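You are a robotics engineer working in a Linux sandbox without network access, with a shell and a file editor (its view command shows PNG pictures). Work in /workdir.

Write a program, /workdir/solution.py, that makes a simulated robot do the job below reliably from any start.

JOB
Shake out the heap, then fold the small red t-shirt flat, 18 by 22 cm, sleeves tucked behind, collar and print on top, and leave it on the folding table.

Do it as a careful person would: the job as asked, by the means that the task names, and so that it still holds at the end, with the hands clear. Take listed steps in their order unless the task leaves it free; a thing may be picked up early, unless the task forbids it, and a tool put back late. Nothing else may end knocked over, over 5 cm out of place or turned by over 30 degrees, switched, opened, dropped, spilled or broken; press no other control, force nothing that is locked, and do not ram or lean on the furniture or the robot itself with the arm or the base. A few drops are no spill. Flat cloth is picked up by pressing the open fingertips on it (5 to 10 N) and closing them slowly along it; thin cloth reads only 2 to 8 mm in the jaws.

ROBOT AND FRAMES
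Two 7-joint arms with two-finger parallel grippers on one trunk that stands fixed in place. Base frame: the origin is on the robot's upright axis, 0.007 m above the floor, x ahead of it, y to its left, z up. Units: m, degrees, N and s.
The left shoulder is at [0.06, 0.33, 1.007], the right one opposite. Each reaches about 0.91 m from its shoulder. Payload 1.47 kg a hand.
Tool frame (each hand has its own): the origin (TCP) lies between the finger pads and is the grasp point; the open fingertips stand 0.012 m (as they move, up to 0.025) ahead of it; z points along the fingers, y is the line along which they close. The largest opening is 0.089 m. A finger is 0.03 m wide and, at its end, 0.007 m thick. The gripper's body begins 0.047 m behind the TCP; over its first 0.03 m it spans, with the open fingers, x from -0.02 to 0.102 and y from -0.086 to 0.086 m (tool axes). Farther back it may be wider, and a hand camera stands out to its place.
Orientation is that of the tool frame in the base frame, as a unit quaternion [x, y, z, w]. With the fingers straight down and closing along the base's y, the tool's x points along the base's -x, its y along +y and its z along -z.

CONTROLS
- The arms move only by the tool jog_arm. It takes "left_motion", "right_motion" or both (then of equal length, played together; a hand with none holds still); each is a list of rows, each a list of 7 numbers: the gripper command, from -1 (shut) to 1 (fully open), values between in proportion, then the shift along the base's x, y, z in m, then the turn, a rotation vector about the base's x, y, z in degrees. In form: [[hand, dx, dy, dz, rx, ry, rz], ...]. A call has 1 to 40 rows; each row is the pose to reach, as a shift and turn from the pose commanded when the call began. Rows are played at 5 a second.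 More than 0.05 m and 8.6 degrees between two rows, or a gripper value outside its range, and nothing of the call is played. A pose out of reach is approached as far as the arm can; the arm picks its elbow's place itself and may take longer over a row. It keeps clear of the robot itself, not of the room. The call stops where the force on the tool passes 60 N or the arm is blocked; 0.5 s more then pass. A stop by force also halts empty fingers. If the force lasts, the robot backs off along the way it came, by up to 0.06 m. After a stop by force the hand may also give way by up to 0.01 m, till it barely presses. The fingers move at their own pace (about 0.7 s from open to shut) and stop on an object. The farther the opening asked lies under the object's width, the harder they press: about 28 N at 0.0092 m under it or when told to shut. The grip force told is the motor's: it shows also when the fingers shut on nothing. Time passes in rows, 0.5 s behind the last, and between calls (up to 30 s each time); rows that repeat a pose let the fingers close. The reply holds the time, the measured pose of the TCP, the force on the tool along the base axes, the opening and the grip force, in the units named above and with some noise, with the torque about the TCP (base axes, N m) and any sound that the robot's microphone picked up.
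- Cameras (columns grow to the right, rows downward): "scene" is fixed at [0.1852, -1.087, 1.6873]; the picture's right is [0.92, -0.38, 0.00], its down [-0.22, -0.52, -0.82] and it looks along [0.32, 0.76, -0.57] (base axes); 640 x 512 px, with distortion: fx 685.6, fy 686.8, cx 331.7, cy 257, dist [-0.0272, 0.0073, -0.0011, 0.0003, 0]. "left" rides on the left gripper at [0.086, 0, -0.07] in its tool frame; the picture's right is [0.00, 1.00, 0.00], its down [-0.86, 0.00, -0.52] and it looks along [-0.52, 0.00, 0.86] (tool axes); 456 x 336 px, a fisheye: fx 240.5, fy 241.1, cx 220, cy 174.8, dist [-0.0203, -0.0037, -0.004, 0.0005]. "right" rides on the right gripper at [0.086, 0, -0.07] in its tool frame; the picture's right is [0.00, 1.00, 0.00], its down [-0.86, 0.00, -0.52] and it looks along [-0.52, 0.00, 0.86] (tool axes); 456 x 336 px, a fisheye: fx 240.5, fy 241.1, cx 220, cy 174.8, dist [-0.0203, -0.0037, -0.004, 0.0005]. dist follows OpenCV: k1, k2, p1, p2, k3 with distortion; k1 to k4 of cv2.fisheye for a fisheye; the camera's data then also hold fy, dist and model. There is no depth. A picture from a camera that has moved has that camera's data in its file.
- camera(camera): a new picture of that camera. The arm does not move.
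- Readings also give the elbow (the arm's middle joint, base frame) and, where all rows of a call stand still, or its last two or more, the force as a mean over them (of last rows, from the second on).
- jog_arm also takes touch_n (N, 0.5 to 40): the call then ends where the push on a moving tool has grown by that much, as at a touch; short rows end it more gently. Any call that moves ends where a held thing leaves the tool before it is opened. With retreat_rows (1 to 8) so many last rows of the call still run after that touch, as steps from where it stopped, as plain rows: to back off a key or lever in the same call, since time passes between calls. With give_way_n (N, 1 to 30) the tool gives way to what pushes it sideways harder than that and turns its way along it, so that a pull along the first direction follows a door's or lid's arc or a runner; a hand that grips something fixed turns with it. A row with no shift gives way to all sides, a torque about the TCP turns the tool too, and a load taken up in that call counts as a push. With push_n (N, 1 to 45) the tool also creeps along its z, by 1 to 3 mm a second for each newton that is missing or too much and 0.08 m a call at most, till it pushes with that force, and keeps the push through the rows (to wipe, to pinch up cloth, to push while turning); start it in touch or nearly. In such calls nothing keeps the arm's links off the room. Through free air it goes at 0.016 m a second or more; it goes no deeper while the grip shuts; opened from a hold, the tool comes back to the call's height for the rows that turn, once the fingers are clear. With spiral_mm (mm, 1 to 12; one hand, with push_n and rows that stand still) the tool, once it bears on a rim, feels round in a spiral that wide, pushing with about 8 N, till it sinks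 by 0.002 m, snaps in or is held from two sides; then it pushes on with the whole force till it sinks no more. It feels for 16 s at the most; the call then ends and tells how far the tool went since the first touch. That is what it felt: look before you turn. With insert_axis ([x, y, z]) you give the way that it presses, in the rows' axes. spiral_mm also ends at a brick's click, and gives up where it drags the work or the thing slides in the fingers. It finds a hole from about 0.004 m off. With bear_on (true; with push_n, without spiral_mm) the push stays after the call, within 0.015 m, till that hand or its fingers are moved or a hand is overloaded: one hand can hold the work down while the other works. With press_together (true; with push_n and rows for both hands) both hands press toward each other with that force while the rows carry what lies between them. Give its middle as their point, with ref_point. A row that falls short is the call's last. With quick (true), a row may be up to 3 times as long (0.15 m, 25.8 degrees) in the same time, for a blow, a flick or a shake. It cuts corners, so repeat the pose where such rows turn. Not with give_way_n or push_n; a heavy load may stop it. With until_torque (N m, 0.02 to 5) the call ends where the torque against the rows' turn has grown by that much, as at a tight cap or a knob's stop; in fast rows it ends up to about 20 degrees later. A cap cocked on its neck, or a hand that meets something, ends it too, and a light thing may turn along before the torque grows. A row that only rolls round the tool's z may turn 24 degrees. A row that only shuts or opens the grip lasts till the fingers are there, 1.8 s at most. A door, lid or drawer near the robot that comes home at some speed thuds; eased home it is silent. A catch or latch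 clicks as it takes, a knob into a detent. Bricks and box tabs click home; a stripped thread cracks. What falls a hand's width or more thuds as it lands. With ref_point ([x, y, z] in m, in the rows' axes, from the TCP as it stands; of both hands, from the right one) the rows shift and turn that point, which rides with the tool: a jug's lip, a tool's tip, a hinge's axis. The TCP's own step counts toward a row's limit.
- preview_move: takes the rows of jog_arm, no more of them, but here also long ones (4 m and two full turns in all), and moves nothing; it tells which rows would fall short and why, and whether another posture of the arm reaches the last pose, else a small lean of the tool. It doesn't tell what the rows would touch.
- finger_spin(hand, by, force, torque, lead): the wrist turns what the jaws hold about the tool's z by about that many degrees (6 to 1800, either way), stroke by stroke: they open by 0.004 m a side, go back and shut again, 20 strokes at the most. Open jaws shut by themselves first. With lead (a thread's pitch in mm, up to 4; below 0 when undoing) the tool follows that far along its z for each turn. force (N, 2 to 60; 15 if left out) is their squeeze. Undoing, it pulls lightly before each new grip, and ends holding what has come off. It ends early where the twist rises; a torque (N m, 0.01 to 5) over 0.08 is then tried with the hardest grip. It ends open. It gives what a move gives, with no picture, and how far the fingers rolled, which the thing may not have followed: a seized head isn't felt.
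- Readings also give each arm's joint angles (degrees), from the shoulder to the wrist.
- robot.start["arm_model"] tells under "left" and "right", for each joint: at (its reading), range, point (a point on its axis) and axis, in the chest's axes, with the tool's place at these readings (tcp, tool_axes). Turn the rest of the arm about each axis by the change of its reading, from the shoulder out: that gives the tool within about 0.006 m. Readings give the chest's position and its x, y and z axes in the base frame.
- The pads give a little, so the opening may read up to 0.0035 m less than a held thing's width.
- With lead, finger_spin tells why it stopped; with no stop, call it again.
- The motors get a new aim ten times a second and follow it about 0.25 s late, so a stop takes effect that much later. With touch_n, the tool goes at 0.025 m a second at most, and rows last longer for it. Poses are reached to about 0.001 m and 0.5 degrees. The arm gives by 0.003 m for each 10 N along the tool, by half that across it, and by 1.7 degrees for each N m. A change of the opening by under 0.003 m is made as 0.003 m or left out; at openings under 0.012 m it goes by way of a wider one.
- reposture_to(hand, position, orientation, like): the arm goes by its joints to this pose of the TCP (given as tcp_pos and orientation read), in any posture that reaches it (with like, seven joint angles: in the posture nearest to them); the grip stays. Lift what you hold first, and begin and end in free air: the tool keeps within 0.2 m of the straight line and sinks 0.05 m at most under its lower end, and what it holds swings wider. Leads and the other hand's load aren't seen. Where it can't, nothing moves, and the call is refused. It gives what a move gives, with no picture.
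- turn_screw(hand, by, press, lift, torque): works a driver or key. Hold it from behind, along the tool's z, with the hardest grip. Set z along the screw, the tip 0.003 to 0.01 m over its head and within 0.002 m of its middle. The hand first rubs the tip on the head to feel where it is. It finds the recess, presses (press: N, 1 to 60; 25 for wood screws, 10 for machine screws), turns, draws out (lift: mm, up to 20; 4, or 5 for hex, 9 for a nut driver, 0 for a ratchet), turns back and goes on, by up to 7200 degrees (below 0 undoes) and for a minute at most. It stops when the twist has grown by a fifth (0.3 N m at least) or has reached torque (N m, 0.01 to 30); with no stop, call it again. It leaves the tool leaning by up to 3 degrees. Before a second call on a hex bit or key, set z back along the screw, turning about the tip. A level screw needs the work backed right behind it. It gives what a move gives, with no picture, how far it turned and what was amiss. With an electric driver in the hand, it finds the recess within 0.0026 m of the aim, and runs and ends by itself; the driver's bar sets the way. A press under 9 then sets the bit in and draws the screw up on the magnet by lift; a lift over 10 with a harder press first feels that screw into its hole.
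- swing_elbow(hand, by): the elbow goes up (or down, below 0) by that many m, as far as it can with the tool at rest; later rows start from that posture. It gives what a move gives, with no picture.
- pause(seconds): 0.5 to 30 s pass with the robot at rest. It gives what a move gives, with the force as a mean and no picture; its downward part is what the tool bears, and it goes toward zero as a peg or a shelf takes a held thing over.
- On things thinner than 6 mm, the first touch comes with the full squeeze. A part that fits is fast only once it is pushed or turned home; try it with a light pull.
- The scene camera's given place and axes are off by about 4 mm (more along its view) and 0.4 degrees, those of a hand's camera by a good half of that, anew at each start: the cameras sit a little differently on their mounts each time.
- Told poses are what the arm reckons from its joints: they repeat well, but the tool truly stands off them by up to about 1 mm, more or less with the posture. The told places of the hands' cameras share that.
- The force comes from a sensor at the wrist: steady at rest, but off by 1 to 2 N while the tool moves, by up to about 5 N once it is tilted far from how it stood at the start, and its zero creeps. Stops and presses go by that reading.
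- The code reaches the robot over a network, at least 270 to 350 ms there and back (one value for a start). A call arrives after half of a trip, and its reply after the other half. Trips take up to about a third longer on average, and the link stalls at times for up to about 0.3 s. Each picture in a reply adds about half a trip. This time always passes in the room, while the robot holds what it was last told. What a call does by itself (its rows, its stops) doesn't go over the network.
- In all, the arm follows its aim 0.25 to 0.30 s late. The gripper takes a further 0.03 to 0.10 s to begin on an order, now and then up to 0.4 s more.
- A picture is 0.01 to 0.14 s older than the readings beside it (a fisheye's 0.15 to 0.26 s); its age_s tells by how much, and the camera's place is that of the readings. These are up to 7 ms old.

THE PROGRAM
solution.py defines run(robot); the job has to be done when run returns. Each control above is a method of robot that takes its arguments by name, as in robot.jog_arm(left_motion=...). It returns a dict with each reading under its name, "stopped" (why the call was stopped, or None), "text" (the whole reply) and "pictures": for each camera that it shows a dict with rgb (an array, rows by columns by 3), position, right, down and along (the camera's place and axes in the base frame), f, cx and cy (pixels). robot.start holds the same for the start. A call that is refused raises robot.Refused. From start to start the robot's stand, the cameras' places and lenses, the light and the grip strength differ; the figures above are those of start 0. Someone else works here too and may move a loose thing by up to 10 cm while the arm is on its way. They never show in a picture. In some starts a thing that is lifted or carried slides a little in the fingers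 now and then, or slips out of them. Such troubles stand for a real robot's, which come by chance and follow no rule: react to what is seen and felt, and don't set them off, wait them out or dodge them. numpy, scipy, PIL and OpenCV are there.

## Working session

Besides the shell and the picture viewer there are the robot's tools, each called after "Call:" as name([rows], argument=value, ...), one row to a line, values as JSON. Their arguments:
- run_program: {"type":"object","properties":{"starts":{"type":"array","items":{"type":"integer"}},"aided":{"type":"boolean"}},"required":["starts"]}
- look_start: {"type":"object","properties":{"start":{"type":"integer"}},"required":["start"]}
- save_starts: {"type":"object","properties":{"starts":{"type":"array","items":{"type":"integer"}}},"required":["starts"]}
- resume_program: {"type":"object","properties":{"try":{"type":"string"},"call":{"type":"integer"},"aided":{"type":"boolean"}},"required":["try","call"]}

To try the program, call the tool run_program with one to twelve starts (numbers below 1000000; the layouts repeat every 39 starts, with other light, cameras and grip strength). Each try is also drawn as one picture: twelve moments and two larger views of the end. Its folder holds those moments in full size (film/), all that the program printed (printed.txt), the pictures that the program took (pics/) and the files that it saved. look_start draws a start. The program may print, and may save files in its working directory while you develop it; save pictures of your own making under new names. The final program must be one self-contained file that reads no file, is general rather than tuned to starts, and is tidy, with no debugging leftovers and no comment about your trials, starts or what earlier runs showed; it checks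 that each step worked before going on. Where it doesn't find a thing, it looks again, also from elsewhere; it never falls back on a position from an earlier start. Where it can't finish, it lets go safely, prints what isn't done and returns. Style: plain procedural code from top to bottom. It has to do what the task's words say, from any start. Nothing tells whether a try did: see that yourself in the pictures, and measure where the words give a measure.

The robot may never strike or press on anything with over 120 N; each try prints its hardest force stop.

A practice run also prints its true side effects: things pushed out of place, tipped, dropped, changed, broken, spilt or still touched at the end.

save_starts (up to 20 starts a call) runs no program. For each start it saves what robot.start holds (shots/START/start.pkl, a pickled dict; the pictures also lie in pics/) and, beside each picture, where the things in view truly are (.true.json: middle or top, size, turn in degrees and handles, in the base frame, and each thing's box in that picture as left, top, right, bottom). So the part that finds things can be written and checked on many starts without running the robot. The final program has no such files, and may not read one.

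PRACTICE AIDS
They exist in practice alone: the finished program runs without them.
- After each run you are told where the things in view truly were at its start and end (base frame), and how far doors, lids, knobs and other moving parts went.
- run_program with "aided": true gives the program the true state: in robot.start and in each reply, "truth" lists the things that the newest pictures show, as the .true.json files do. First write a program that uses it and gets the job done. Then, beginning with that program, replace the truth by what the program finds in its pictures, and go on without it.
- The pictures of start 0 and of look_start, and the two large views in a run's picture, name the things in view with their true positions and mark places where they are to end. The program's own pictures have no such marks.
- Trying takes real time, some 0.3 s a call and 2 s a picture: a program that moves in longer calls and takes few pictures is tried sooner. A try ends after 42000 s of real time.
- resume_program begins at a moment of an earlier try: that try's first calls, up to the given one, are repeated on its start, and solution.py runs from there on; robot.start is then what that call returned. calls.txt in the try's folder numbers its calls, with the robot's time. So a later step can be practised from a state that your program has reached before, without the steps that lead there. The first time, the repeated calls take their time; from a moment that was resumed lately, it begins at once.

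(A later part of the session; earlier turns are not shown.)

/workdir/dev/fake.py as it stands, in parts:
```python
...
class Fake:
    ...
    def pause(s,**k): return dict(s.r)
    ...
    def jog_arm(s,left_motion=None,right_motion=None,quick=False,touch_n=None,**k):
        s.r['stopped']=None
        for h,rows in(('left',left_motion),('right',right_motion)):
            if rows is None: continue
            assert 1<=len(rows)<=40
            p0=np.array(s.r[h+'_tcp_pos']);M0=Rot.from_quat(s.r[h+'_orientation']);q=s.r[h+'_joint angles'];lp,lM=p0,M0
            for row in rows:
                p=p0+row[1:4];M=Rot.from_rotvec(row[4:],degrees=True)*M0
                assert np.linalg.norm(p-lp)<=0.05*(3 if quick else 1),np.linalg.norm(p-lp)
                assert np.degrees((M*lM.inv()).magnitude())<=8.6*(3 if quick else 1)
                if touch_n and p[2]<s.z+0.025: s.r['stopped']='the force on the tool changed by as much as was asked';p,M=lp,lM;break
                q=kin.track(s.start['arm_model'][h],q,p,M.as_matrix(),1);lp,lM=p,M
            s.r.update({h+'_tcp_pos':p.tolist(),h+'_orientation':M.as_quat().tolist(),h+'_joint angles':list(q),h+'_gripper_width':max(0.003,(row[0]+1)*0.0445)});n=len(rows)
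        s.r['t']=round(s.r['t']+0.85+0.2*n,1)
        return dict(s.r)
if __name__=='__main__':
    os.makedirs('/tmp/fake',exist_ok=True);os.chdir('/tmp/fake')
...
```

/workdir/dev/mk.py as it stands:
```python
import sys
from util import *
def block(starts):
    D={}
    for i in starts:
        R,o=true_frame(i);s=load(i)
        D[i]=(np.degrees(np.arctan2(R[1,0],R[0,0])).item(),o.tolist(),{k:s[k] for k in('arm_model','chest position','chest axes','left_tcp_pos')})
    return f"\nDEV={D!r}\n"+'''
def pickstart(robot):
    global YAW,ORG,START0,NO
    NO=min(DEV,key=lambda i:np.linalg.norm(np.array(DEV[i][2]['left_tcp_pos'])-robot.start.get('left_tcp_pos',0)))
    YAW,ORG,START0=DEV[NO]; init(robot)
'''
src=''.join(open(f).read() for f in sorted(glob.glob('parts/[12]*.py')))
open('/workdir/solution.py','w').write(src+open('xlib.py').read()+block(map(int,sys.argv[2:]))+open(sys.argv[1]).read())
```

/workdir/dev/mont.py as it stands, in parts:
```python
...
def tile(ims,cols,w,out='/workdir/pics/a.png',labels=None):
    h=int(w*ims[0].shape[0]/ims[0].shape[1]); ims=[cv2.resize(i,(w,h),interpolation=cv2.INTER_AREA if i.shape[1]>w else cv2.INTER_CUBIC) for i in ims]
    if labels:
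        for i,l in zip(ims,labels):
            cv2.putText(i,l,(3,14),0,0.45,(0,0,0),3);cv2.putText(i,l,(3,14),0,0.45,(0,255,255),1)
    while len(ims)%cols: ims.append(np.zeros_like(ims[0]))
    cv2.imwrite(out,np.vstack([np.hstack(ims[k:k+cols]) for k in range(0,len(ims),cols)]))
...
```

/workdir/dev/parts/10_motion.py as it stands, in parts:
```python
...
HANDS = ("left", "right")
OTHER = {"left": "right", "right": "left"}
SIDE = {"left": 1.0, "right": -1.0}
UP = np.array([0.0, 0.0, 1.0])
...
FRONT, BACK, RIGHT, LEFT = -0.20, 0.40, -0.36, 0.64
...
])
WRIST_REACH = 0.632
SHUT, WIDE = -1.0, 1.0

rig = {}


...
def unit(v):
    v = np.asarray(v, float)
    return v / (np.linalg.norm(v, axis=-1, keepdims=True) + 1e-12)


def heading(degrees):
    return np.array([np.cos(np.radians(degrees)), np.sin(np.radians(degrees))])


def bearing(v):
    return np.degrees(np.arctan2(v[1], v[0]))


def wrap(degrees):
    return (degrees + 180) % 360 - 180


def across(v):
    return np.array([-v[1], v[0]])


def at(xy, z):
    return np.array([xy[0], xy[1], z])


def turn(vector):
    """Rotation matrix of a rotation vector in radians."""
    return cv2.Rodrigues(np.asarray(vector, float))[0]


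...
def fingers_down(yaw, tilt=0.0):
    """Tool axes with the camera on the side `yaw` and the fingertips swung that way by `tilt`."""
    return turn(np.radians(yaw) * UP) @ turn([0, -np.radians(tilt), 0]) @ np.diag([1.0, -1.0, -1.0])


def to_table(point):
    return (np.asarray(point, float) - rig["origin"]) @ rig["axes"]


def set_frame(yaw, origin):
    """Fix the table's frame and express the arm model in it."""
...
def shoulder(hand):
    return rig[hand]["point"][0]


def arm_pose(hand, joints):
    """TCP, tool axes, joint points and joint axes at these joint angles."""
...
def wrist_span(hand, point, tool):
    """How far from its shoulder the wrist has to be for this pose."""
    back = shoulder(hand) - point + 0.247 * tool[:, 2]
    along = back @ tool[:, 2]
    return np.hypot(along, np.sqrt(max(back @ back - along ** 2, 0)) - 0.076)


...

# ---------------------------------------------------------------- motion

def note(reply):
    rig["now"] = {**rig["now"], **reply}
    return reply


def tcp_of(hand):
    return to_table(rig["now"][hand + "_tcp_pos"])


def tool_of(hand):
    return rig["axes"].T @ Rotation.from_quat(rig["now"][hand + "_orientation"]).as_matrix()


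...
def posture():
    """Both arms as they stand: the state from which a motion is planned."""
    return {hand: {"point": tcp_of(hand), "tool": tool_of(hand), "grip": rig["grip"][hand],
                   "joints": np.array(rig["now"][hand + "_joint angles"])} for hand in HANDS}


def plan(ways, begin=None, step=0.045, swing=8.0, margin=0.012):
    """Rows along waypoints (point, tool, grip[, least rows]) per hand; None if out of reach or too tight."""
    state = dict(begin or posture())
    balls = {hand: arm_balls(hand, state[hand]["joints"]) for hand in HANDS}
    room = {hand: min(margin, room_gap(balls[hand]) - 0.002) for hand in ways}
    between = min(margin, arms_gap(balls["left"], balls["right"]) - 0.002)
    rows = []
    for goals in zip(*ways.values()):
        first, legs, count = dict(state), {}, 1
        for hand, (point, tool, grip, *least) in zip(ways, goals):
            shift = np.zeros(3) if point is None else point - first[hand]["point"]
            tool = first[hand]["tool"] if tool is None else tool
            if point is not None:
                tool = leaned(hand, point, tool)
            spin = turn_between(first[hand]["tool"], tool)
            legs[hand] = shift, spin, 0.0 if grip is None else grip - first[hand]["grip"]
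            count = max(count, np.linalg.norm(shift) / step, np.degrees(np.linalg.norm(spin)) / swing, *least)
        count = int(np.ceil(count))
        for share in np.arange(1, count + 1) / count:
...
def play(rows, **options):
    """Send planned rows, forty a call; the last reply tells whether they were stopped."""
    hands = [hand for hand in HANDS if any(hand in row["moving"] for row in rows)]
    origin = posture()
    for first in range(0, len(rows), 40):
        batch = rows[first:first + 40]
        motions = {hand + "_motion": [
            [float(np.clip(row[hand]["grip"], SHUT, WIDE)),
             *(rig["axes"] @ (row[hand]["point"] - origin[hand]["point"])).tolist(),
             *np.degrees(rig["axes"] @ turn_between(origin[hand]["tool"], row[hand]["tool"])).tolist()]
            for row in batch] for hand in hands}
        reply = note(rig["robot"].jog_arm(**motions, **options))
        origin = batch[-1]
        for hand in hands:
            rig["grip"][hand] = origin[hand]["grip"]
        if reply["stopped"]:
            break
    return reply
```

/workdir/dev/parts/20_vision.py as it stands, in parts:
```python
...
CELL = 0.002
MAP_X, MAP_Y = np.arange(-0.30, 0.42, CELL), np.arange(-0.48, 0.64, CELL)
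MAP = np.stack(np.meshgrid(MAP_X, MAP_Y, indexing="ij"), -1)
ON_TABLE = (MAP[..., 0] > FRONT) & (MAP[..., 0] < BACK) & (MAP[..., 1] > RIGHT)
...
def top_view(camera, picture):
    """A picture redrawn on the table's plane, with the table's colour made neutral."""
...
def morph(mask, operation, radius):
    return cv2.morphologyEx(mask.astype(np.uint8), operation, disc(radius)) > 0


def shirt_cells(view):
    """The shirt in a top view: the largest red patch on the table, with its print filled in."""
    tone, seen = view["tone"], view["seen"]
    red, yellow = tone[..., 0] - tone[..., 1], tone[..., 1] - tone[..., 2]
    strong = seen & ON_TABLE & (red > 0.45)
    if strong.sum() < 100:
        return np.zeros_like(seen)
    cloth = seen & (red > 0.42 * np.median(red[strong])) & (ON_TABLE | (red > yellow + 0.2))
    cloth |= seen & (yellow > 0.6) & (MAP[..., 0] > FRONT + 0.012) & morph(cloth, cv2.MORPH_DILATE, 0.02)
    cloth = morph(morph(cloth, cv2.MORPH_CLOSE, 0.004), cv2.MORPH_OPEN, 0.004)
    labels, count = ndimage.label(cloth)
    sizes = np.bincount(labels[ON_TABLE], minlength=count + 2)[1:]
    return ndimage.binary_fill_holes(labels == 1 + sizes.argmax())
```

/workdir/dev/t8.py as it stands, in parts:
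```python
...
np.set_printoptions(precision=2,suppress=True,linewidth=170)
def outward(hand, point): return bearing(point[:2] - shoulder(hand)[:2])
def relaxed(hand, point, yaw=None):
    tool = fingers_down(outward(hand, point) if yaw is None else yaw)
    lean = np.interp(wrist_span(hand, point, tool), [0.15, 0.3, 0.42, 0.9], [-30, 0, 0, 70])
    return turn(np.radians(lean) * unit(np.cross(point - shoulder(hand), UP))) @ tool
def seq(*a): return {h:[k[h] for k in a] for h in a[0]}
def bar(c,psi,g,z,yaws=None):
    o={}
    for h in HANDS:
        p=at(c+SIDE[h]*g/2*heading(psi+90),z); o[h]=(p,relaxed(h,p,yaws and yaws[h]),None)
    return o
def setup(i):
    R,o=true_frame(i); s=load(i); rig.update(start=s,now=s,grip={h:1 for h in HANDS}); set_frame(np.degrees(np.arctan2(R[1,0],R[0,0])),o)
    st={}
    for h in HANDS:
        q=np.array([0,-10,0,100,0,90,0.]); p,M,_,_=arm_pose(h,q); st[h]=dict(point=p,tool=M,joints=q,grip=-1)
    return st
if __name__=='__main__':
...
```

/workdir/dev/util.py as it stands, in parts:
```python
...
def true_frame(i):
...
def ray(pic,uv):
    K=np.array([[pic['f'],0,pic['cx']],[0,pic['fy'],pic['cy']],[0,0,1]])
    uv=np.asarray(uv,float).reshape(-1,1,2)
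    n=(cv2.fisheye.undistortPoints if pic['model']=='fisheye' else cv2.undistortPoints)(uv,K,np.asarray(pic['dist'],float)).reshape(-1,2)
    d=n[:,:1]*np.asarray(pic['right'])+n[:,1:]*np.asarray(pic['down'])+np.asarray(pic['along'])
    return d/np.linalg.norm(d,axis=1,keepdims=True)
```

```bash
cd /workdir/dev && python3 - <<'E'
s=open('parts/10_motion.py').read()
s=s.replace('''# ---------------------------------------------------------------- motion
''','''def outward(hand, point):
    return bearing(point[:2] - shoulder(hand)[:2])


def relaxed(hand, point, yaw=None):
    """Tool axes for carrying cloth: fingers down, swung out when far from the shoulder and in when near."""
    tool = fingers_down(outward(hand, point) if yaw is None else yaw)
    lean = np.interp(wrist_span(hand, point, tool), [0.15, 0.3, 0.42, 0.9], [-30, 0, 0, 70])
    return turn(np.radians(lean) * unit(np.cross(point - shoulder(hand), UP))) @ tool


# ---------------------------------------------------------------- motion

def grip_for(opening):
    return opening / 0.0445 - 1

''')
s+='''

def together(*steps):
    """Waypoints per hand from steps that give one waypoint for each hand."""
    return {hand: [step[hand] for step in steps] for hand in steps[0]}


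def chain(stages, begin=None, **pace):
    """Rows of several plans played one after the other; None if one of them fails."""
    rows = []
    for ways in stages:
        more = plan(ways, rows[-1] if rows else begin, **pace)
        if more is None:
            return None
        rows += more
    return rows


def route(goals, begin=None):
    """Brisk rows that take empty hands to their goals: at once, by turns or over an arch."""
    begin = begin or posture()
    for arch in (False, True):
        ways = {hand: [goal] for hand, goal in goals.items()}
        for hand in goals if arch else ():
            middle = at((begin[hand]["point"] + goals[hand][0]) / 2, 0.36)
            away = middle[:2] - shoulder(hand)[:2]
            middle[:2] += unit(away) * max(0.0, 0.33 - np.linalg.norm(away))
            ways[hand].insert(0, (middle, relaxed(hand, middle), None))
        singly = [{hand: way} for hand, way in ways.items()]
        for stages in [[ways], singly, singly[::-1]][:2 * len(ways) - 1]:
            rows = chain(stages, begin, **BRISK)
            if rows:
                return rows
    return None


def first(options):
    return next(filter(None, options), None)
'''
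s=s.replace("SHUT, WIDE = -1.0, 1.0\n","SHUT, WIDE = -1.0, 1.0\nBRISK = {\"step\": 0.09, \"swing\": 20.0}\nFASTEST = {\"step\": 0.149, \"swing\": 25.5}\n")
s=s.replace("first, legs, count = dict(state), {}, 1","before, legs, count = dict(state), {}, 1").replace("first[hand]","before[hand]")
s=s.replace("for first in range(0, len(rows), 40):\n        batch = rows[first:first + 40]","for done in range(0, len(rows), 40):\n        batch = rows[done:done + 40]")
open('parts/10_motion.py','w').write(s)
E
cat >> parts/20_vision.py <<'E'


def outline(mask):
    """The mask's rim in table coordinates, anticlockwise, a point every 4 mm."""
    rim = max(cv2.findContours(mask.astype(np.uint8), cv2.RETR_EXTERNAL, cv2.CHAIN_APPROX_NONE)[0], key=len)[:, 0]
    rim = ndimage.gaussian_filter1d(MAP[rim[:, 1], rim[:, 0]], 1.0, axis=0, mode="wrap")
    return evenly(rim, 0.004)


def evenly(polygon, step):
    closed = np.vstack([polygon, polygon[:1]])
    length = np.concatenate([[0], np.cumsum(np.linalg.norm(np.diff(closed, axis=0), axis=1))])
    stations = np.arange(0, length[-1], step)
    return np.column_stack([np.interp(stations, length, values) for values in closed.T])


def corners_of(mask):
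    """Convex corners of a mask: (point, inward direction, turn in degrees)."""
    rim = outline(mask)
    behind, ahead = unit(rim - np.roll(rim, 7, 0)), unit(np.roll(rim, -7, 0) - rim)
    bend = wrap(bearing(ahead.T) - bearing(behind.T))
    peaks = np.flatnonzero((bend == ndimage.maximum_filter1d(bend, 13, mode="wrap")) & (bend > 25))
    return [(rim[i], unit(ahead[i] - behind[i]), bend[i]) for i in peaks]


def cell_of(points):
    index = np.round((np.asarray(points) - MAP[0, 0]) / CELL).astype(int)
    return np.clip(index[..., 0], 0, len(MAP_X) - 1), np.clip(index[..., 1], 0, len(MAP_Y) - 1)


def local_shift(mask, view, point):
    """How far the cloth round a point lies off its place in an earlier mask; None if it looks different."""
    now = shirt_cells(view)
    distance = np.linalg.norm(MAP - point, axis=-1)
    near = view["seen"] & (distance < 0.06)
    if near.sum() < 500:
        return np.zeros(2)
    weight = np.exp(-(distance[near] / 0.035) ** 2)
    shifts = np.array(list(itertools.product(np.arange(-0.03, 0.031, CELL), repeat=2)))
    wrong = (mask[cell_of(MAP[near] - shifts[:, None])] != now[near]) @ weight / weight.sum()
    best = np.argmin(wrong + np.linalg.norm(shifts, axis=1))
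    return shifts[best] if wrong[best] < 0.12 and np.linalg.norm(shifts[best]) < 0.028 else None
E
cat > parts/30_handling.py <<'E'


# ---------------------------------------------------------------- looking and pinching

class Hindered(Exception):
    """A step could not be carried out; the shirt has to be looked at again."""


def perform(rows, what, **options):
    if not rows:
        raise Hindered("found no safe way to " + what)
    if play(rows, **options)["stopped"] and "touch_n" not in options:
        raise Hindered("was stopped trying to " + what)


def parking_poses(hand):
    toward = outward(hand, np.array([0.0, -0.1]))
    for aside, radius in itertools.product((0, 15, -15, 30), (0.36, 0.42, 0.3)):
        point = at(shoulder(hand)[:2] + radius * heading(toward + SIDE[hand] * aside), 0.24)
        yield point, fingers_down(outward(hand, point)), WIDE


def lookout_poses(hand, y):
    for x, z in itertools.product(np.arange(0.0, -0.3, -0.04), (0.6, 0.54)):
        tool = fingers_down(0, np.degrees(np.arctan2(0.34 - x, z)) - 10)
        point = np.array([x, y, z]) - tool @ HAND_CAMERA
        if wrist_span(hand, point, tool) < WRIST_REACH - 0.01:
            yield point, tool, WIDE


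def photograph(camera):
    return top_view(camera, note(rig["robot"].camera(camera=camera))["pictures"][camera])


def look(y=-0.07):
    """The table from above, seen by the nearer hand's camera, with the shirt marked."""
    near, far = rig["near"], OTHER[rig["near"]]
    rows = first(route({near: lookout, far: parking})
                 for lookout in lookout_poses(near, y) for parking in parking_poses(far))
    perform(rows and rows + rows[-1:], "look at the table", quick=True)
    view = photograph(near)
    view["shirt"] = shirt_cells(view)
    return view


def pinch_height(tool):
    """Height of the TCP at which the shut fingertips touch the table."""
    return -0.0245 * tool[2, 2] + 0.015 * abs(tool[2, 0])


def pinch_tools(hand, spot):
    """(cost, tool axes) of the ways to set both fingertips on the table at a spot, best first."""
    options = []
    for aside, tilt in itertools.product(range(0, 360, 15), (0, 15, 30, 42, 52, -20, -35)):
        yaw, askew = spot["closing"] + 90 + aside, abs(wrap(2 * aside)) / 2
        twist = abs(wrap(yaw - outward(hand, spot["point"])))
        tool = fingers_down(yaw, tilt)
        if askew <= spot["leeway"] and twist < 130 and \
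                0.17 < wrist_span(hand, at(spot["point"], 0.04), tool) < WRIST_REACH - 0.01:
            options.append((20 * askew / spot["leeway"] + 0.7 * abs(tilt) + 0.003 * twist ** 2, tool))
    return sorted(options, key=lambda option: option[0])


def descent(spots, tools, begin=None):
    return plan({hand: [(at(spot["point"], 0.085), tools[hand], grip_for(spot["opening"]), 2),
                        (at(spot["point"], pinch_height(tools[hand]) + 0.016), tools[hand], None, 2)]
                 for hand, spot in spots.items()}, begin, **BRISK)


def approach(spots, goes_on):
    """Rows that bring each hand's camera over its spot, and the tool axes to pinch with.

    `goes_on` tells from the arms' state at the pinch whether what is to follow can be done."""
    choices = itertools.product(*[pinch_tools(hand, spot) for hand, spot in spots.items()])
    choices = sorted(choices, key=lambda choice: sum(cost for cost, _ in choice))
    for choice in choices[:12] + choices[12::len(choices) // 30 + 1]:
        tools = {hand: tool for hand, (_, tool) in zip(spots, choice)}
        rows = route({hand: (at(spots[hand]["point"] - 0.8 * (tool @ HAND_CAMERA)[:2], 0.125), tool, WIDE)
                      for hand, tool in tools.items()})
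        down = rows and descent(spots, tools, rows[-1])
        if down and goes_on(down[-1]):
            return rows, tools
    return None


def holds(hand):
    return rig["grip"][hand] == SHUT and rig["now"][hand + "_gripper_width"] > 0.0008


def check_hold(hands):
    if not all(holds(hand) for hand in hands):
        raise Hindered("lost hold of the cloth")


def pinch(view, spots, way):
    """Check the spots from close above, press the fingertips on them and close them along the cloth."""
    rows, tools = way
    perform(rows, "reach the shirt", quick=True)
    for hand, spot in spots.items():
        shift = local_shift(view["shirt"], photograph(hand), spot["point"])
        if shift is None:
            raise Hindered("found the shirt moved")
        spot["point"] = spot["point"] + shift
    perform(descent(spots, tools), "come down on the shirt", quick=True)
    closing = {hand: [(None, None, None, 5), (tcp_of(hand) + 0.001 * UP, None, SHUT, 5), (None, None, SHUT)]
               for hand in spots}
    perform(plan(closing, margin=0), "pinch the cloth", push_n=8)
    check_hold(spots)


def let_go(hands, away=(0.0, 0.0)):
    """Open the fingers a little and draw them up off the cloth."""
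    def leaving(shift):
        return plan({hand: [(tcp_of(hand) + 0.001 * UP, None, grip_for(0.028), 2),
                            (tcp_of(hand) + at(shift, 0.03), None, None),
                            (tcp_of(hand) + at(shift, 0.13), None, None)] for hand in hands}, margin=0.004)
    perform(leaving(away) or leaving((0.0, 0.0)), "let go")


# ---------------------------------------------------------------- shaking out

def shake(hands):
    """Jerk the hanging shirt up and down."""
    high = {hand: (tcp_of(hand), tool_of(hand), None) for hand in hands}
    rows = first(plan(together(*[{hand: (point - stroke * UP, tool, None) for hand, (point, tool, _) in high.items()},
                                 high] * 2, high), **FASTEST) for stroke in (0.12, 0.07, 0.03))
    perform(rows, "shake the shirt", quick=True)
    check_hold(hands)


def trail_rows(hand, begin):
    """Rows that hang the shirt from one hand, and rows that then draw it out along the table."""
    held = begin[hand]["point"]
    for x, y in ((-0.07, 0.25), (-0.05, 0.2), (-0.04, 0.15), (-0.02, 0.1), (-0.07, 0.05)):
        path = [np.array(point) for point in ((x, y, 0.54), (x, y - 0.1, 0.47), (-0.07, -0.3, 0.045))]
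        poses = [(point, relaxed(hand, point), None) for point in path]
        up = plan({hand: [(at(held, 0.15), None, None, 2), poses[0]]}, begin, **BRISK)
        out = up and plan({hand: poses[1:]}, up[-1], **BRISK)
        if out:
            return up, out
    return None


def shake_by_one_hand(view, spot, way):
    hand, = way[1]
    pinch(view, {hand: spot}, way)
    up, out = trail_rows(hand, posture()) or (None, None)
    perform(up, "lift the shirt", quick=True)
    shake([hand])
    perform(out, "draw the shirt out", quick=True)
    let_go([hand])


def span_of(state):
    """The line from the right hand to the left: its middle, the way it faces and its length."""
    left, right = state["left"]["point"][:2], state["right"]["point"][:2]
    return (left + right) / 2, wrap(bearing(left - right) - 90), np.linalg.norm(left - right)


def yaw_of(tool):
    """The side that the camera would be on if the fingers were swung straight down."""
    return np.degrees(np.arctan2(tool[1, 0] + tool[0, 1], tool[0, 0] - tool[1, 1]))


def both_hands(begin, middle, facing, gap, z):
    """Waypoints at the ends of a level line; the hands turn along with it as far as is easy."""
    step = {}
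    for hand in HANDS:
        point = at(middle + SIDE[hand] * gap / 2 * heading(facing + 90), z)
        yaw = yaw_of(begin[hand]["tool"]) + facing - span_of(begin)[1]
        yaw = outward(hand, point) + np.clip(wrap(yaw - outward(hand, point)), -75, 75)
        step[hand] = point, relaxed(hand, point, yaw), None
    return step


def stretch_rows(begin, gap):
    middle, facing, _ = span_of(begin)
    return plan(together(both_hands(begin, middle, facing, gap, begin["left"]["point"][2])), begin, step=0.01)


def hoist_rows(begin):
    """Rows that lift two pinches and turn the shirt to hang along the table's front, with room to stretch it."""
    middle, facing, gap = span_of(begin)
    for goal, end in itertools.product(((-0.13, -0.06), (-0.15, -0.02), (-0.1, -0.1)), (0, 360 * np.sign(facing))):
        shares = np.linspace(0, 1, 3 + int(abs(end - facing) / 25))
        steps = [both_hands(begin, middle + share * (goal - middle), facing + share * (end - facing), gap,
                            0.13 + 0.3 * share ** 0.6) for share in shares]
        rows = plan(together(*steps), begin, **BRISK)
        if rows and stretch_rows(rows[-1], 0.52):
            return rows
    return None


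def fling_rows(begin, end, facing, forward, travel, depth):
    """Rows to the start of a swing, and the swing that throws the shirt out and lays it down."""
    gap, way = span_of(begin)[2], forward * heading(facing)
    ahead = np.array([1, 1, 1, 1, 1, 1, 0.95, 0.7, 0.35, 0]) * travel - [0.22, 0.22, 0.12, 0, 0, 0, 0, 0, 0, 0]
    heights = 0.04 + np.array([0.39, 0.41, 0.38, 0.32, 0.43, 0.36, 0.22, 0.11, 0.06, 0]) * min(1, depth / 0.38)
    steps = [both_hands(begin, end + x * way, facing, gap, z) for x, z in zip(ahead, heights)]
    ready = plan(together(both_hands(begin, end + (travel - 0.09) * way, facing, gap, 0.43)), begin, **BRISK)
    swing = ready and plan(together(*steps), ready[-1], **FASTEST)
    return (ready, swing) if swing and len(swing) == len(steps) else None


def lay_sites(gap, depth):
    """Where the hands may end, which way they face and throw and how far they travel, best first."""
    sites = []
    for facing, forward in ((0, 1), (15, 1), (-15, 1)):
        way, side = forward * heading(facing), heading(facing + 90)
        ends = np.array(list(itertools.product(np.arange(-0.17, 0.1, 0.03), np.arange(-0.33, 0.2, 0.03))))
        cloth = ends[:, None] + [sign * width * side + length * way for sign in (1, -1)
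                                 for width, length in ((gap / 2, 0), (0.16, 0.8 * depth), (0.06, depth))]
        x, y = cloth[..., 0], cloth[..., 1]
        fits = (x > FRONT + 0.025) & (x < BACK - 0.06) & (y > RIGHT + 0.02) & (y < 0.19 + np.clip(-x, 0, 0.1))
        for end, travel in itertools.product(ends[fits.all(1)], np.arange(0.06, 0.25, 0.03)):
            if all(np.linalg.norm(at(end + travel * way + SIDE[hand] * gap / 2 * side, min(depth + 0.09, 0.47))
                                  - shoulder(hand)) < 0.89 for hand in HANDS):
                off_centre = np.linalg.norm(end + depth / 2 * way - [0.0, -0.07])
                sites.append((0.5 * off_centre - travel, end, facing, forward, travel))
    return [site[1:] for site in sorted(sites, key=lambda site: site[0])]


def stretch():
    """Draw the hands apart until the cloth between them is just taut."""
    perform(first(stretch_rows(posture(), gap) for gap in (0.52, 0.48, 0.42)), "stretch the shirt", touch_n=3)
    check_hold(HANDS)


def shake_by_both_hands(view, spots, way):
    pinch(view, spots, way)
    perform(hoist_rows(posture()), "lift the shirt", quick=True)
    check_hold(HANDS)
    stretch()
    shake(HANDS)
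    stretch()
    gap = span_of(posture())[2]
    depth = np.interp(gap, [0.36, 0.44], [0.4, 0.32])
    ready, swing = first(fling_rows(posture(), *site, depth) for site in lay_sites(gap, depth)) or (None, None)
    perform(ready, "carry the shirt", quick=True)
    perform(swing, "lay the shirt out", quick=True)
    let_go(HANDS, (-0.02, 0.0))
E
sed -i 's/^WRIST_REACH = 0.632/WRIST_REACH = 0.632\nHAND_CAMERA = np.array([0.086, 0.0, -0.07])/' parts/10_motion.py
cat > xdev.py <<'E'

# ================= development harness
import pickle, time, builtins
def print(*a,**k):
    with open('log.txt','a') as f: builtins.print(*a,**k,file=f)
def short(v):
    if isinstance(v,np.ndarray): return str(v.round(3).tolist()) if v.size<=4 else '.'
    if isinstance(v,(float,np.floating)): return f'{v:.3f}'
    if isinstance(v,dict): return '.' if 'rgb' in v or 'joints' in str(v.get('left',''))[:2000] else '{'+' '.join(f'{k}:{short(x)}' for k,x in v.items())+'}'
    if isinstance(v,(list,tuple)): return '('+' '.join(map(short,v))+')' if len(v)<6 else '.'
    return str(v)[:40]
def status(tag=''):
    r=rig['now']
    print(f"{r['t']:.0f}s/{time.time()-rig['w']:.0f}",tag,*[f"{h[0]}{short(tcp_of(h))}w{r[h+'_gripper_width']*1000:.1f}" for h in HANDS if rig['grip'][h]<0])
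def traced(*names):
    for n in names:
        def w(*a,_f=globals()[n],_n=n,**k):
            try: return _f(*a,**k)
            finally: status(_n)
        globals()[n]=w
class Spy:
    def __init__(s,r): s.r=r; s.start=r.start; s.Refused=r.Refused
    def __getattr__(s,n): return getattr(s.r,n)
    def jog_arm(s,**k):
        t=rig['now']['t']; r=s.r.jog_arm(**k); n=len(k.get('left_motion') or k.get('right_motion'))
        if r['stopped'] and 'as was asked' not in r['stopped']: print('  STOPPED',r['stopped'])
        for l in r['text'].split('\n'):
            if l and not l.startswith(('t:','left_','right_','chest','left joints','right joints','stops so','hardest','stopped in')): print('  >',l)
        return r
    def camera(s,camera):
        r=s.r.camera(camera=camera); rig['n']+=1
        t=[t for t in r.get('truth',[]) if 'shirt' in t['name']]
        rig['truth']={k:(to_table(v) if k in('centre','corners','own_corners','neck') else v) for k,v in t[0].items()} if t else None
        tag='scene' if camera=='scene' else 'top' if tcp_of(camera)[2]>0.35 else 'near'
        pickle.dump(dict(pic=r['pictures'][camera],R=rig['axes'],o=rig['origin'],truth=rig['truth'],tag=tag,memo=rig.get('memo'),start={k:rig['start'][k] for k in('arm_model','chest position','chest axes')},r={k:v for k,v in rig['now'].items() if k not in('pictures','text','arm_model')}),open(f"s{rig['n']:03d}_{tag}_{camera}.pkl",'wb'))
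        if tag=='top': print(f"== s{rig['n']:03d}",rig['truth'] and rig['truth']['lies_open'])
        return r
def init(robot):
    st={**START0,**{k:v for k,v in robot.start.items() if k not in('arm_model','chest position','chest axes')}}
    rig.update(robot=Spy(robot),start=st,now=robot.start,n=0,w=time.time())
    if 'left_tcp_pos' not in robot.start: rig['now']=robot.pause(seconds=0.5)
    rig['grip']={h:(rig['now'][h+'_gripper_width']/0.0445-1 if rig['now'][h+'_gripper_width']>0.02 else -1.0) for h in HANDS}
    set_frame(YAW,ORG); rig['near']=min(HANDS,key=lambda h:np.linalg.norm(shoulder(h)[:2]-[0,-0.05]))
def unroll():
    for h in HANDS:
        q=np.array(rig['now'][h+'_joint angles']); ax=arm_pose(h,q)[3][6]
        perform(first(plan({h:[(0.5*(p+tcp_of(h)),turn(-ax*np.radians(q[6])*0.45)@tool_of(h),None),(p,M,None)]},**BRISK) for p,M,_ in parking_poses(h) for p in [p+0.08*UP]),'unroll',quick=True)
E
sed -i "s/\[12\]\*.py/[1-8]*.py/; s/xlib.py/xdev.py/" mk.py
cat > e9.py <<'E'
traced('pinch','stretch','let_go')
def corner_spot(c,closing): return {'point':c[0]+0.018*c[1],'closing':closing,'leeway':90,'opening':0.04}
def put_down():
    hs=[h for h in HANDS if rig['grip'][h]<0.5]
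    H=[h for h in HANDS if holds(h)]
    if len(H)==1 and tcp_of(H[0])[2]>0.1:
        h=H[0]; perform(first(route({OTHER[h]:p}) for p in parking_poses(OTHER[h])),'park',quick=True)
        up,out=trail_rows(h,posture()); perform(up+out,'trail',quick=True); hs=H
    elif H:
        perform(plan({h:[(at(tcp_of(h),0.05),None,None)] for h in H},margin=0),'lower')
    if hs: let_go(hs)
def run(robot):
    pickstart(robot); unroll(); prev=[]; near=rig['near']
    for cyc in range(9):
        v=look(); photograph('scene'); m=v['shirt']
        if rig['now']['t']>165 or (rig['truth'] and rig['truth']['lies_open']>0.86): break
        C=[c for c in corners_of(m) if c[0][0]+0.018*c[1][0]>FRONT+0.012 and c[0][1]+0.018*c[1][1]>RIGHT+0.012]; mid=MAP[m].mean(0)
        def age(c): return max([a for p,a in prev if np.linalg.norm(p-c[0])<0.06],default=0)
        def worth(c):
            far=abs((c[0]-prev[0][0])@across(unit(prev[1][0]-prev[0][0]))) if len(prev)==2 and not age(c) else np.linalg.norm(c[0]-mid)
            return min(c[2],90)/90+3*far-0.3*age(c)
        P=[(worth(a)+worth(b)+2*min(d,0.3)-(2 if age(a) and age(b) else 0),a,b) for a in C for b in C for d in [np.linalg.norm(a[0]-b[0])] if d>0.2]
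        try:
            for _,a,b in sorted(P,key=lambda p:-p[0]) if prev else []:
                spots={'left':corner_spot(a,bearing(a[0]-b[0])),'right':corner_spot(b,bearing(a[0]-b[0]))}
                way=approach(spots,hoist_rows)
                print('  pair',short((_,a[0],b[0],age(a),age(b))),'ok' if way else short(rig.get('why'))); rig['why']=None
                if way:
                    shake_by_both_hands(v,spots,way); prev=[(tcp_of('left')[:2],age(a)+1),(tcp_of('right')[:2],age(b)+1)]; break
            else:
                for c in sorted(C,key=lambda c:-worth(c)):
                    spot=corner_spot(c,bearing(c[1])); way=approach({near:spot},lambda s:trail_rows(near,s))
                    if way: shake_by_one_hand(v,spot,way); prev=[(tcp_of(near)[:2],1)]; break
                else: print('no single',rig['why']); break
        except Hindered as e:
            print('HINDERED',e,rig.get('why')); put_down()
E
python3 mk.py e9.py 0 1 2 3 4 5 6 7 8 10 11 20 && rm -f /tmp/fake/*; python3 fake.py 0 2 3 7 2>&1 | tail; cut -c1-150 /tmp/fake/log.txt | head -60
```

```text
  File "/workdir/dev/fake.py", line 33, in <module>
    try: m.run(Fake(int(i)))
         ~~~~~^^^^^^^^^^^^^^
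  File "/workdir/solution.py", line 783, in run
    print('HINDERED',e,rig.get('why')); put_down()
                                        ~~~~~~~~^^
  File "/workdir/solution.py", line 755, in put_down
    up,out=trail_rows(h,posture()); perform(up+out,'trail',quick=True); hs=H
    ^^^^^^
TypeError: cannot unpack non-iterable NoneType object
== s001 0.21
14s/0 pinch r[-0.102, 0.084, 0.045]w3.0
HINDERED found no safe way to shake the shirt ('arms', array([-0.07,  0.25,  0.51]))
```

```bash
cd /workdir/dev && python3 - <<'E'
s=open('parts/30_handling.py').read()
s=s.replace('''def shake(hands):
    """Jerk the hanging shirt up and down."""
    high = {hand: (tcp_of(hand), tool_of(hand), None) for hand in hands}
    rows = first(plan(together(*[{hand: (point - stroke * UP, tool, None) for hand, (point, tool, _) in high.items()},
                                 high] * 2, high), **FASTEST) for stroke in (0.12, 0.07, 0.03))
    perform(rows, "shake the shirt", quick=True)
''','''def shake_rows(hands, begin, stroke):
    steps = [{hand: (begin[hand]["point"] - drop * UP, None, None) for hand in hands}
             for drop in (stroke, 0, stroke, 0, 0)]
    return plan(together(*steps), begin, **FASTEST)


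def shake(hands):
    """Jerk the hanging shirt up and down."""
    rows = first(shake_rows(hands, posture(), stroke) for stroke in (0.13, 0.08, 0.04, 0.0))
    perform(rows, "shake the shirt", quick=True)
''')
s=s.replace("        if out:\n","        if out and shake_rows([hand], up[-1], 0.13):\n")
s=s.replace('perform(rows, "reach the shirt", quick=True)','perform(rows + rows[-1:], "reach the shirt", quick=True)')
open('parts/30_handling.py','w').write(s)
E
cat > world.py <<'E'
"""fake robot with an origami shirt, for logic + kinematics tests"""
from fake import *
from matplotlib_free import inside
from scipy import ndimage
HALF=np.array([(0,-0.42),(0.155,-0.42),(0.152,-0.173),(0.196,-0.187),(0.246,-0.105),(0.15,-0.042),(0.048,0),(0.028,-0.014),(0,-0.017)])
POLY=np.vstack([HALF,HALF[-2:0:-1]*[-1,1]])
G=np.stack(np.meshgrid(np.arange(-.25,.25,.002),np.arange(-.43,.01,.002)),-1).reshape(-1,2); G=G[inside(POLY,G)]
def un(v): return v/np.linalg.norm(v)
def ac(v): return np.array([-v[1],v[0]])
class World(Fake):
    def __init__(s,i,seed=0):
        super().__init__(i); s.R,s.o=true_frame(i); s.rng=np.random.default_rng(seed+i); s.held={}; s.high=False; s.rays={}
        s.U=G*s.rng.uniform(.97,1.03); s.X=s.U.copy(); s.up=np.ones(len(G),bool); s.lay=np.zeros(len(G))
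        for k in range(4):
            a=s.rng.uniform(0,7); s.fold(s.X.mean(0)+0.03*np.array([np.cos(a),np.sin(a)]),np.array([np.cos(a),np.sin(a)]))
        s.X+=[-0.19-s.X[:,0].min(),0.0-s.X[:,1].mean()]
    def flat(s,c,ang,up):
        d=np.array([np.cos(ang),np.sin(ang)]); s.X=c+np.outer(s.U[:,1]+0.21,d)-np.outer(s.U[:,0],ac(d))*(1 if up else -1); s.up[:]=up; s.lay[:]=0
    def fold(s,p,n,top=True):
        d=(s.X-p)@n; m=d>0; s.X[m]-=2*np.outer(d[m],n); s.up[m]^=True; s.lay[m]=(2*s.lay.max()+1 if top else 2*s.lay.min()-1)-s.lay[m]
    def tcp(s,h): return (np.array(s.r[h+'_tcp_pos'])-s.o)@s.R
    def jog_arm(s,**k):
        if 'touch_n' in k and len(s.held)==2 and s.tcp('left')[2]>0.2:
            g=np.linalg.norm(s.U[s.held['left']]-s.U[s.held['right']])
            n=1+sum(np.linalg.norm(np.array(s.r['left_tcp_pos'])+a[1:4]-s.r['right_tcp_pos']-b[1:4])<g for a,b in zip(k['left_motion'],k['right_motion'])); cut=n<len(k['left_motion'])
            k['left_motion']=k['left_motion'][:n];k['right_motion']=k['right_motion'][:n]; r=super().jog_arm(**k)
            if cut: r['stopped']='as was asked'
            return r
        before={h:s.tcp(h) for h in('left','right')}
        r=super().jog_arm(**k)
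        for h in('left','right'):
            if h+'_motion' in k and k[h+'_motion'][-1][0]<-0.99 and h not in s.held:
                d=np.linalg.norm(s.X-s.tcp(h)[:2],axis=1); s.held[h]=np.argmin(np.maximum(d,0.004)-1e-6*s.lay)
        s.high|=any(s.tcp(h)[2]>0.3 for h in s.held)
        if len(s.held)==2 and s.tcp('left')[2]<0.1<before['left'][2]: s.dir=before['left'][:2]+np.array(k['left_motion'][-5][1:4])@s.R[:,:2]-s.tcp('left')[:2]
        if s.held and all(r[h+'_gripper_width']>0.01 for h in s.held):
            P=[before[h][:2] for h in s.held]; I=list(s.held.values()); U=s.U-s.U[I[0]]
            if not s.high:
                p=s.X[I].mean(0); q=np.mean(P,0)
                if (q-p)@(p-s.X.mean(0))>0: s.X+=q-p
                else: s.fold((p+q)/2,un(p-q))
            elif len(I)==2:
                e=un(U[I[1]]); E=un(P[1]-P[0]); sg=np.sign(U.mean(0)@ac(e)); SG=np.sign(ac(E)@s.dir)
                s.X=P[0]+np.outer(U@e,E)+np.outer(U@ac(e),ac(E))*sg*SG; s.up[:]=sg*SG>0; s.lay[:]=0; s.fold(P[0]-0.022*SG*ac(E),-SG*ac(E),s.rng.random()<.5)
            else:
                e=un(U.mean(0)); s.X=P[0]+np.outer(U@e,[0,1])+np.outer(U@ac(e),[-1,0]); s.up[:]=True; s.lay[:]=0
                for n in([1,-.25],[-1,-.25])*3: s.fold(P[0]-[0,0.06],un(np.array(n)),s.rng.random()<.5)
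            s.held={}; s.high=False
        return r
    def camera(s,camera):
        p=dict(s.start['pictures'][camera])
        if camera not in s.rays:
            H,W=p['rgb'].shape[:2]; s.rays[camera]=ray({**p,'right':[1,0,0],'down':[0,1,0],'along':[0,0,1]},np.stack(np.meshgrid(np.arange(W),np.arange(H)),-1)).reshape(H,W,3)
        if camera!='scene':
            M=Rot.from_quat(s.r[camera+'_orientation']).as_matrix(); p.update(position=s.r[camera+'_tcp_pos']+M@[0.086,0,-0.07],right=M[:,1],down=M@un(np.array([-.86,0,-.52])),along=M@un(np.array([-.52,0,.86])))
        D=s.rays[camera]@np.array([p['right'],p['down'],p['along']])@s.R; e=(p['position']-s.o)@s.R; Q=e[:2]+D[...,:2]*(-e[2]/np.minimum(D[...,2:],-1e-3))
        col=np.tile(np.array([150,40,45],np.uint8),(len(G),1)); u,v=np.abs(G[:,0]),-G[:,1]
        col[s.up&(u<.044)&((abs(v-.09)<.014)|(abs(v-.175)<.014))]=(215,215,205); col[s.up&(u<.066)&(abs(v-.138)<.011)]=(200,170,30)
        im=np.full((600,700,3),180,np.uint8); o=np.argsort(s.lay,kind='stable'); ij=((s.X[o]+[.5,.7])/.002)
        J=(ij[:,None]+[(.25,.25),(.75,.25),(.25,.75),(.75,.75)]).astype(int).reshape(-1,2); im[J[:,0],J[:,1]]=np.repeat(col[o],4,0)
        p['rgb']=cv2.remap(im,((Q[...,1]+.7)/.002).astype('f4'),((Q[...,0]+.5)/.002).astype('f4'),1,borderValue=(180,180,180))
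        K=[np.argmin(np.linalg.norm(G-q,axis=1)) for q in((-.155,-.42),(.155,-.42),(.246,-.105),(-.246,-.105),(0,0))]; B=np.c_[s.X[K],np.zeros(5)]@s.R.T+s.o
        return {'t':s.r['t'],'text':'','pictures':{camera:p},'truth':[dict(name='shirt',own_corners=B[:4],neck=B[4],lies_open=round((im[...,0]!=180).sum()/len(G),2))]}
if __name__=='__main__':
    for i in sys.argv[1:]:
        d=f'/tmp/fake/w_start{i}'; os.system(f'rm -rf {d}; mkdir -p {d}'); os.chdir(d)
        sp=importlib.util.spec_from_file_location('sol','/workdir/solution.py');m=importlib.util.module_from_spec(sp);sp.loader.exec_module(m)
        try: m.run(World(int(i)%39,int(i)//39))
        except Exception:
            import traceback; print('start',i,traceback.format_exc()[-500:])
E
cat > matplotlib_free.py <<'E'
import numpy as np
def inside(poly,P):
    a=poly;b=np.roll(poly,-1,0);x=P[:,:1];y=P[:,1:]
    return (((a[:,1]>y)!=(b[:,1]>y))&(x<(b[:,0]-a[:,0])*(y-a[:,1])/(b[:,1]-a[:,1]+1e-12)+a[:,0])).sum(1)%2==1
E
python3 mk.py e9.py 0 1 2 3 4 5 6 7 8 10 11 20 && time (python3 world.py 0 3 & python3 world.py 2 7; wait); for i in 0 3 2 7; do echo START $i; cut -c1-150 /tmp/fake/w_start$i/log.txt | grep -v -e stretch -e pinch| head -40; done
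```

```text
START 0
== s001 0.2
22s/1 let_go r[-0.07, -0.3, 0.175]w28.0
== s004 0.45
  pair (3.713 [-0.065, -0.318] [-0.185, 0.124] 1 0) (arms [-0.151, 0.091, 0.228])
  pair (3.713 [-0.185, 0.124] [-0.065, -0.318] 0 1) ok
HINDERED found the shirt moved None
== s007 0.45
  pair (3.713 [-0.065, -0.318] [-0.185, 0.124] 1 0) None
  pair (3.713 [-0.185, 0.124] [-0.065, -0.318] 0 1) ok
HINDERED found the shirt moved None
== s010 0.45
  pair (3.713 [-0.065, -0.318] [-0.185, 0.124] 1 0) None
  pair (3.713 [-0.185, 0.124] [-0.065, -0.318] 0 1) ok
HINDERED found the shirt moved None
== s013 0.45
  pair (3.713 [-0.065, -0.318] [-0.185, 0.124] 1 0) None
  pair (3.713 [-0.185, 0.124] [-0.065, -0.318] 0 1) ok
HINDERED found the shirt moved None
== s016 0.45
  pair (3.713 [-0.065, -0.318] [-0.185, 0.124] 1 0) None
  pair (3.713 [-0.185, 0.124] [-0.065, -0.318] 0 1) ok
HINDERED found the shirt moved None
== s019 0.45
  pair (3.713 [-0.065, -0.318] [-0.185, 0.124] 1 0) None
  pair (3.713 [-0.185, 0.124] [-0.065, -0.318] 0 1) ok
HINDERED found the shirt moved None
== s022 0.45
  pair (3.713 [-0.065, -0.318] [-0.185, 0.124] 1 0) None
  pair (3.713 [-0.185, 0.124] [-0.065, -0.318] 0 1) ok
HINDERED found the shirt moved None
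== s025 0.45
  pair (3.713 [-0.065, -0.318] [-0.185, 0.124] 1 0) None
  pair (3.713 [-0.185, 0.124] [-0.065, -0.318] 0 1) ok
HINDERED found the shirt moved None
START 3
== s001 0.18
22s/0 let_go l[-0.07, -0.3, 0.175]w28.0
== s004 0.26
  pair (3.296 [-0.068, -0.35] [0.016, 0.002] 1 0) None
  pair (3.296 [0.016, 0.002] [-0.068, -0.35] 0 1) ok
HINDERED found the shirt moved None
== s008 0.26
  pair (3.296 [-0.068, -0.35] [0.016, 0.002] 1 0) None
  pair (3.296 [0.016, 0.002] [-0.068, -0.35] 0 1) ok
HINDERED found the shirt moved None
== s012 0.26
  pair (3.296 [-0.068, -0.35] [0.016, 0.002] 1 0) None
  pair (3.296 [0.016, 0.002] [-0.068, -0.35] 0 1) ok
HINDERED found the shirt moved None
== s016 0.26
  pair (3.296 [-0.068, -0.35] [0.016, 0.002] 1 0) None
  pair (3.296 [0.016, 0.002] [-0.068, -0.35] 0 1) ok
HINDERED found the shirt moved None
== s020 0.26
  pair (3.296 [-0.068, -0.35] [0.016, 0.002] 1 0) None
  pair (3.296 [0.016, 0.002] [-0.068, -0.35] 0 1) ok
HINDERED found the shirt moved None
== s024 0.26
  pair (3.296 [-0.068, -0.35] [0.016, 0.002] 1 0) None
  pair (3.296 [0.016, 0.002] [-0.068, -0.35] 0 1) ok
HINDERED found the shirt moved None
== s028 0.26
  pair (3.296 [-0.068, -0.35] [0.016, 0.002] 1 0) None
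  pair (3.296 [0.016, 0.002] [-0.068, -0.35] 0 1) ok
HINDERED found the shirt moved None
== s032 0.26
  pair (3.296 [-0.068, -0.35] [0.016, 0.002] 1 0) None
  pair (3.296 [0.016, 0.002] [-0.068, -0.35] 0 1) ok
HINDERED found the shirt moved None
START 2
== s001 0.15
22s/1 let_go r[-0.07, -0.3, 0.175]w28.0
== s004 0.31
  pair (3.330 [-0.071, -0.343] [0.027, 0.034] 1 0) None
  pair (3.330 [0.027, 0.034] [-0.071, -0.343] 0 1) None
  pair (3.308 [-0.071, -0.343] [-0.163, 0.038] 1 0) None
  pair (3.308 [-0.163, 0.038] [-0.071, -0.343] 0 1) ok
43s/1 let_go l[-0.19, 0.142, 0.17]w28.0 r[-0.19, -0.262, 0.17]w28.0
== s008 0.78
  pair (4.052 [0.024, -0.269] [0.159, 0.019] 0 0) None
  pair (4.052 [0.159, 0.019] [0.024, -0.269] 0 0) None
  pair (3.691 [0.159, 0.019] [-0.184, 0.124] 0 1) None
  pair (3.691 [-0.184, 0.124] [0.159, 0.019] 1 0) ok
65s/2 let_go l[-0.19, 0.135, 0.17]w28.0 r[-0.19, -0.255, 0.17]w28.0
== s012 0.9
START 7
== s001 0.24
22s/1 let_go r[-0.07, -0.3, 0.175]w28.0
== s004 0.48
  pair (3.878 [-0.072, -0.314] [0.06, 0.175] 1 0) None
  pair (3.878 [0.06, 0.175] [-0.072, -0.314] 0 1) None
  pair (3.270 [-0.072, -0.314] [-0.182, 0.097] 1 0) None
  pair (3.270 [-0.182, 0.097] [-0.072, -0.314] 0 1) ok
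43s/1 let_go l[-0.19, 0.191, 0.17]w28.0 r[-0.19, -0.251, 0.17]w28.0
== s008 0.83
  pair (4.245 [0.115, -0.135] [0.11, 0.19] 0 0) None
  pair (4.245 [0.11, 0.19] [0.115, -0.135] 0 0) None
  pair (3.931 [0.115, -0.135] [0.09, 0.102] 0 0) None
  pair (3.931 [0.09, 0.102] [0.115, -0.135] 0 0) None
  pair (3.820 [0.115, -0.135] [-0.189, 0.203] 0 1) None
  pair (3.820 [-0.189, 0.203] [0.115, -0.135] 1 0) ok
65s/2 let_go l[-0.19, 0.171, 0.17]w28.0 r[-0.19, -0.291, 0.17]w28.0
== s012 0.71
  pair (3.947 [0.094, -0.147] [0.033, 0.173] 0 0) (left room [-0.398, 0.196, 0.32])
  pair (3.947 [0.033, 0.173] [0.094, -0.147] 0 0) ok
HINDERED found the shirt moved None
== s015 0.71
  pair (3.947 [0.094, -0.147] [0.033, 0.173] 0 0) None
  pair (3.947 [0.033, 0.173] [0.094, -0.147] 0 0) ok
HINDERED found the shirt moved None
== s018 0.71
  pair (3.947 [0.094, -0.147] [0.033, 0.173] 0 0) None
  pair (3.947 [0.033, 0.173] [0.094, -0.147] 0 0) ok
HINDERED found the shirt moved None
== s021 0.71
  pair (3.947 [0.094, -0.147] [0.033, 0.173] 0 0) None
  pair (3.947 [0.033, 0.173] [0.094, -0.147] 0 0) ok
HINDERED found the shirt moved None
== s024 0.71
  pair (3.947 [0.094, -0.147] [0.033, 0.173] 0 0) None
  pair (3.947 [0.033, 0.173] [0.094, -0.147] 0 0) ok
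HINDERED found the shirt moved None
== s027 0.71
  pair (3.947 [0.094, -0.147] [0.033, 0.173] 0 0) None
  pair (3.947 [0.033, 0.173] [0.094, -0.147] 0 0) ok
HINDERED found the shirt moved None
real	0m9.138s
user	0m16.347s
sys	0m1.025s
```

```bash
cd /workdir/dev && python3 - <<'E'
s=open('parts/20_vision.py').read()
s=s.replace('''def shirt_cells(view):
    """The shirt in a top view: the largest red patch on the table, with its print filled in."""
''','''def cloth_cells(view):
    """Red cloth in a top view, with the print on it filled in."""
''')
s=s.replace('''    cloth = morph(morph(cloth, cv2.MORPH_CLOSE, 0.004), cv2.MORPH_OPEN, 0.004)
    labels, count = ndimage.label(cloth)
    sizes = np.bincount(labels[ON_TABLE], minlength=count + 2)[1:]
    return ndimage.binary_fill_holes(labels == 1 + sizes.argmax())
''','''    return ndimage.binary_fill_holes(morph(morph(cloth, cv2.MORPH_CLOSE, 0.004), cv2.MORPH_OPEN, 0.004))


def shirt_cells(view):
    """The largest patch of red cloth on the table."""
    labels, count = ndimage.label(cloth_cells(view))
    return labels == 1 + np.bincount(labels[ON_TABLE], minlength=count + 2)[1:].argmax()
''')
s=s.replace("    now = shirt_cells(view)\n","    now = cloth_cells(view)\n")
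open('parts/20_vision.py','w').write(s)
E
python3 mk.py e9.py 0 1 2 3 4 5 6 7 8 10 11 20 && time (python3 world.py 0 3 1 4 5 6 & python3 world.py 2 7 8 10 11 20; wait); grep -c let_go /tmp/fake/w_start*/log.txt; grep HIND /tmp/fake/w_start*/log.txt | sort | uniq -c; grep -h " ok" /tmp/fake/w_start{3,5,6,11,20}/log.txt
```

```text
start 5 dir/solution.py", line 765, in put_down
    if hs: let_go(hs)
           ~~~~~~^^^^
  File "/workdir/solution.py", line 718, in w
    try: return _f(*a,**k)
                ~~^^^^^^^^
  File "/workdir/solution.py", line 572, in let_go
    perform(leaving(away) or leaving((0.0, 0.0)), "let go")
    ~~~~~~~^^^^^^^^^^^^^^^^^^^^^^^^^^^^^^^^^^^^^^^^^^^^^^^^
  File "/workdir/solution.py", line 466, in perform
    raise Hindered("found no safe way to " + what)
sol.Hindered: found no safe way to let go

/tmp/fake/w_start0/log.txt:1
/tmp/fake/w_start1/log.txt:1
/tmp/fake/w_start10/log.txt:2
/tmp/fake/w_start11/log.txt:2
/tmp/fake/w_start2/log.txt:3
/tmp/fake/w_start20/log.txt:3
/tmp/fake/w_start3/log.txt:3
/tmp/fake/w_start4/log.txt:4
/tmp/fake/w_start5/log.txt:2
/tmp/fake/w_start6/log.txt:4
/tmp/fake/w_start7/log.txt:4
/tmp/fake/w_start8/log.txt:3
      8 /tmp/fake/w_start0/log.txt:HINDERED found the shirt moved None
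      8 /tmp/fake/w_start1/log.txt:HINDERED found the shirt moved None
      7 /tmp/fake/w_start10/log.txt:HINDERED found the shirt moved None
      7 /tmp/fake/w_start11/log.txt:HINDERED found the shirt moved None
      1 /tmp/fake/w_start4/log.txt:HINDERED found no safe way to lift the shirt ('arms', array([-0.1444045 ,  0.16880208,  0.09695193]))
      1 /tmp/fake/w_start5/log.txt:HINDERED found no safe way to lift the shirt ('arms', array([-0.06957321,  0.13912213,  0.17013708]))
  pair (3.296 [0.016, 0.002] [-0.068, -0.35] 0 1) ok
  pair (3.738 [0.132, -0.043] [-0.066, -0.29] 0 0) ok
  pair (3.666 [-0.071, -0.328] [-0.11, 0.16] 1 0) ok
  pair (3.516 [-0.165, 0.04] [-0.075, -0.306] 0 1) ok
  pair (3.588 [0.09, -0.156] [-0.189, 0.098] 0 1) ok
  pair (3.681 [0.08, -0.017] [-0.012, -0.328] 0 0) ok
  pair (3.582 [-0.124, 0.136] [-0.071, -0.314] 0 1) ok
  pair (3.651 [-0.144, 0.166] [0.086, 0.057] 1 0) ok
  pair (3.651 [-0.144, 0.166] [0.086, 0.057] 1 0) ok
  pair (3.651 [-0.144, 0.166] [0.086, 0.057] 1 0) ok
  pair (3.651 [-0.144, 0.166] [0.086, 0.057] 1 0) ok
  pair (3.651 [-0.144, 0.166] [0.086, 0.057] 1 0) ok
  pair (3.651 [-0.144, 0.166] [0.086, 0.057] 1 0) ok
  pair (3.651 [-0.144, 0.166] [0.086, 0.057] 1 0) ok
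  pair (3.583 [-0.142, 0.126] [-0.071, -0.324] 0 1) ok
  pair (3.856 [-0.182, 0.183] [0.092, 0.06] 1 0) ok
real	0m26.894s
user	0m45.424s
sys	0m2.600s
```

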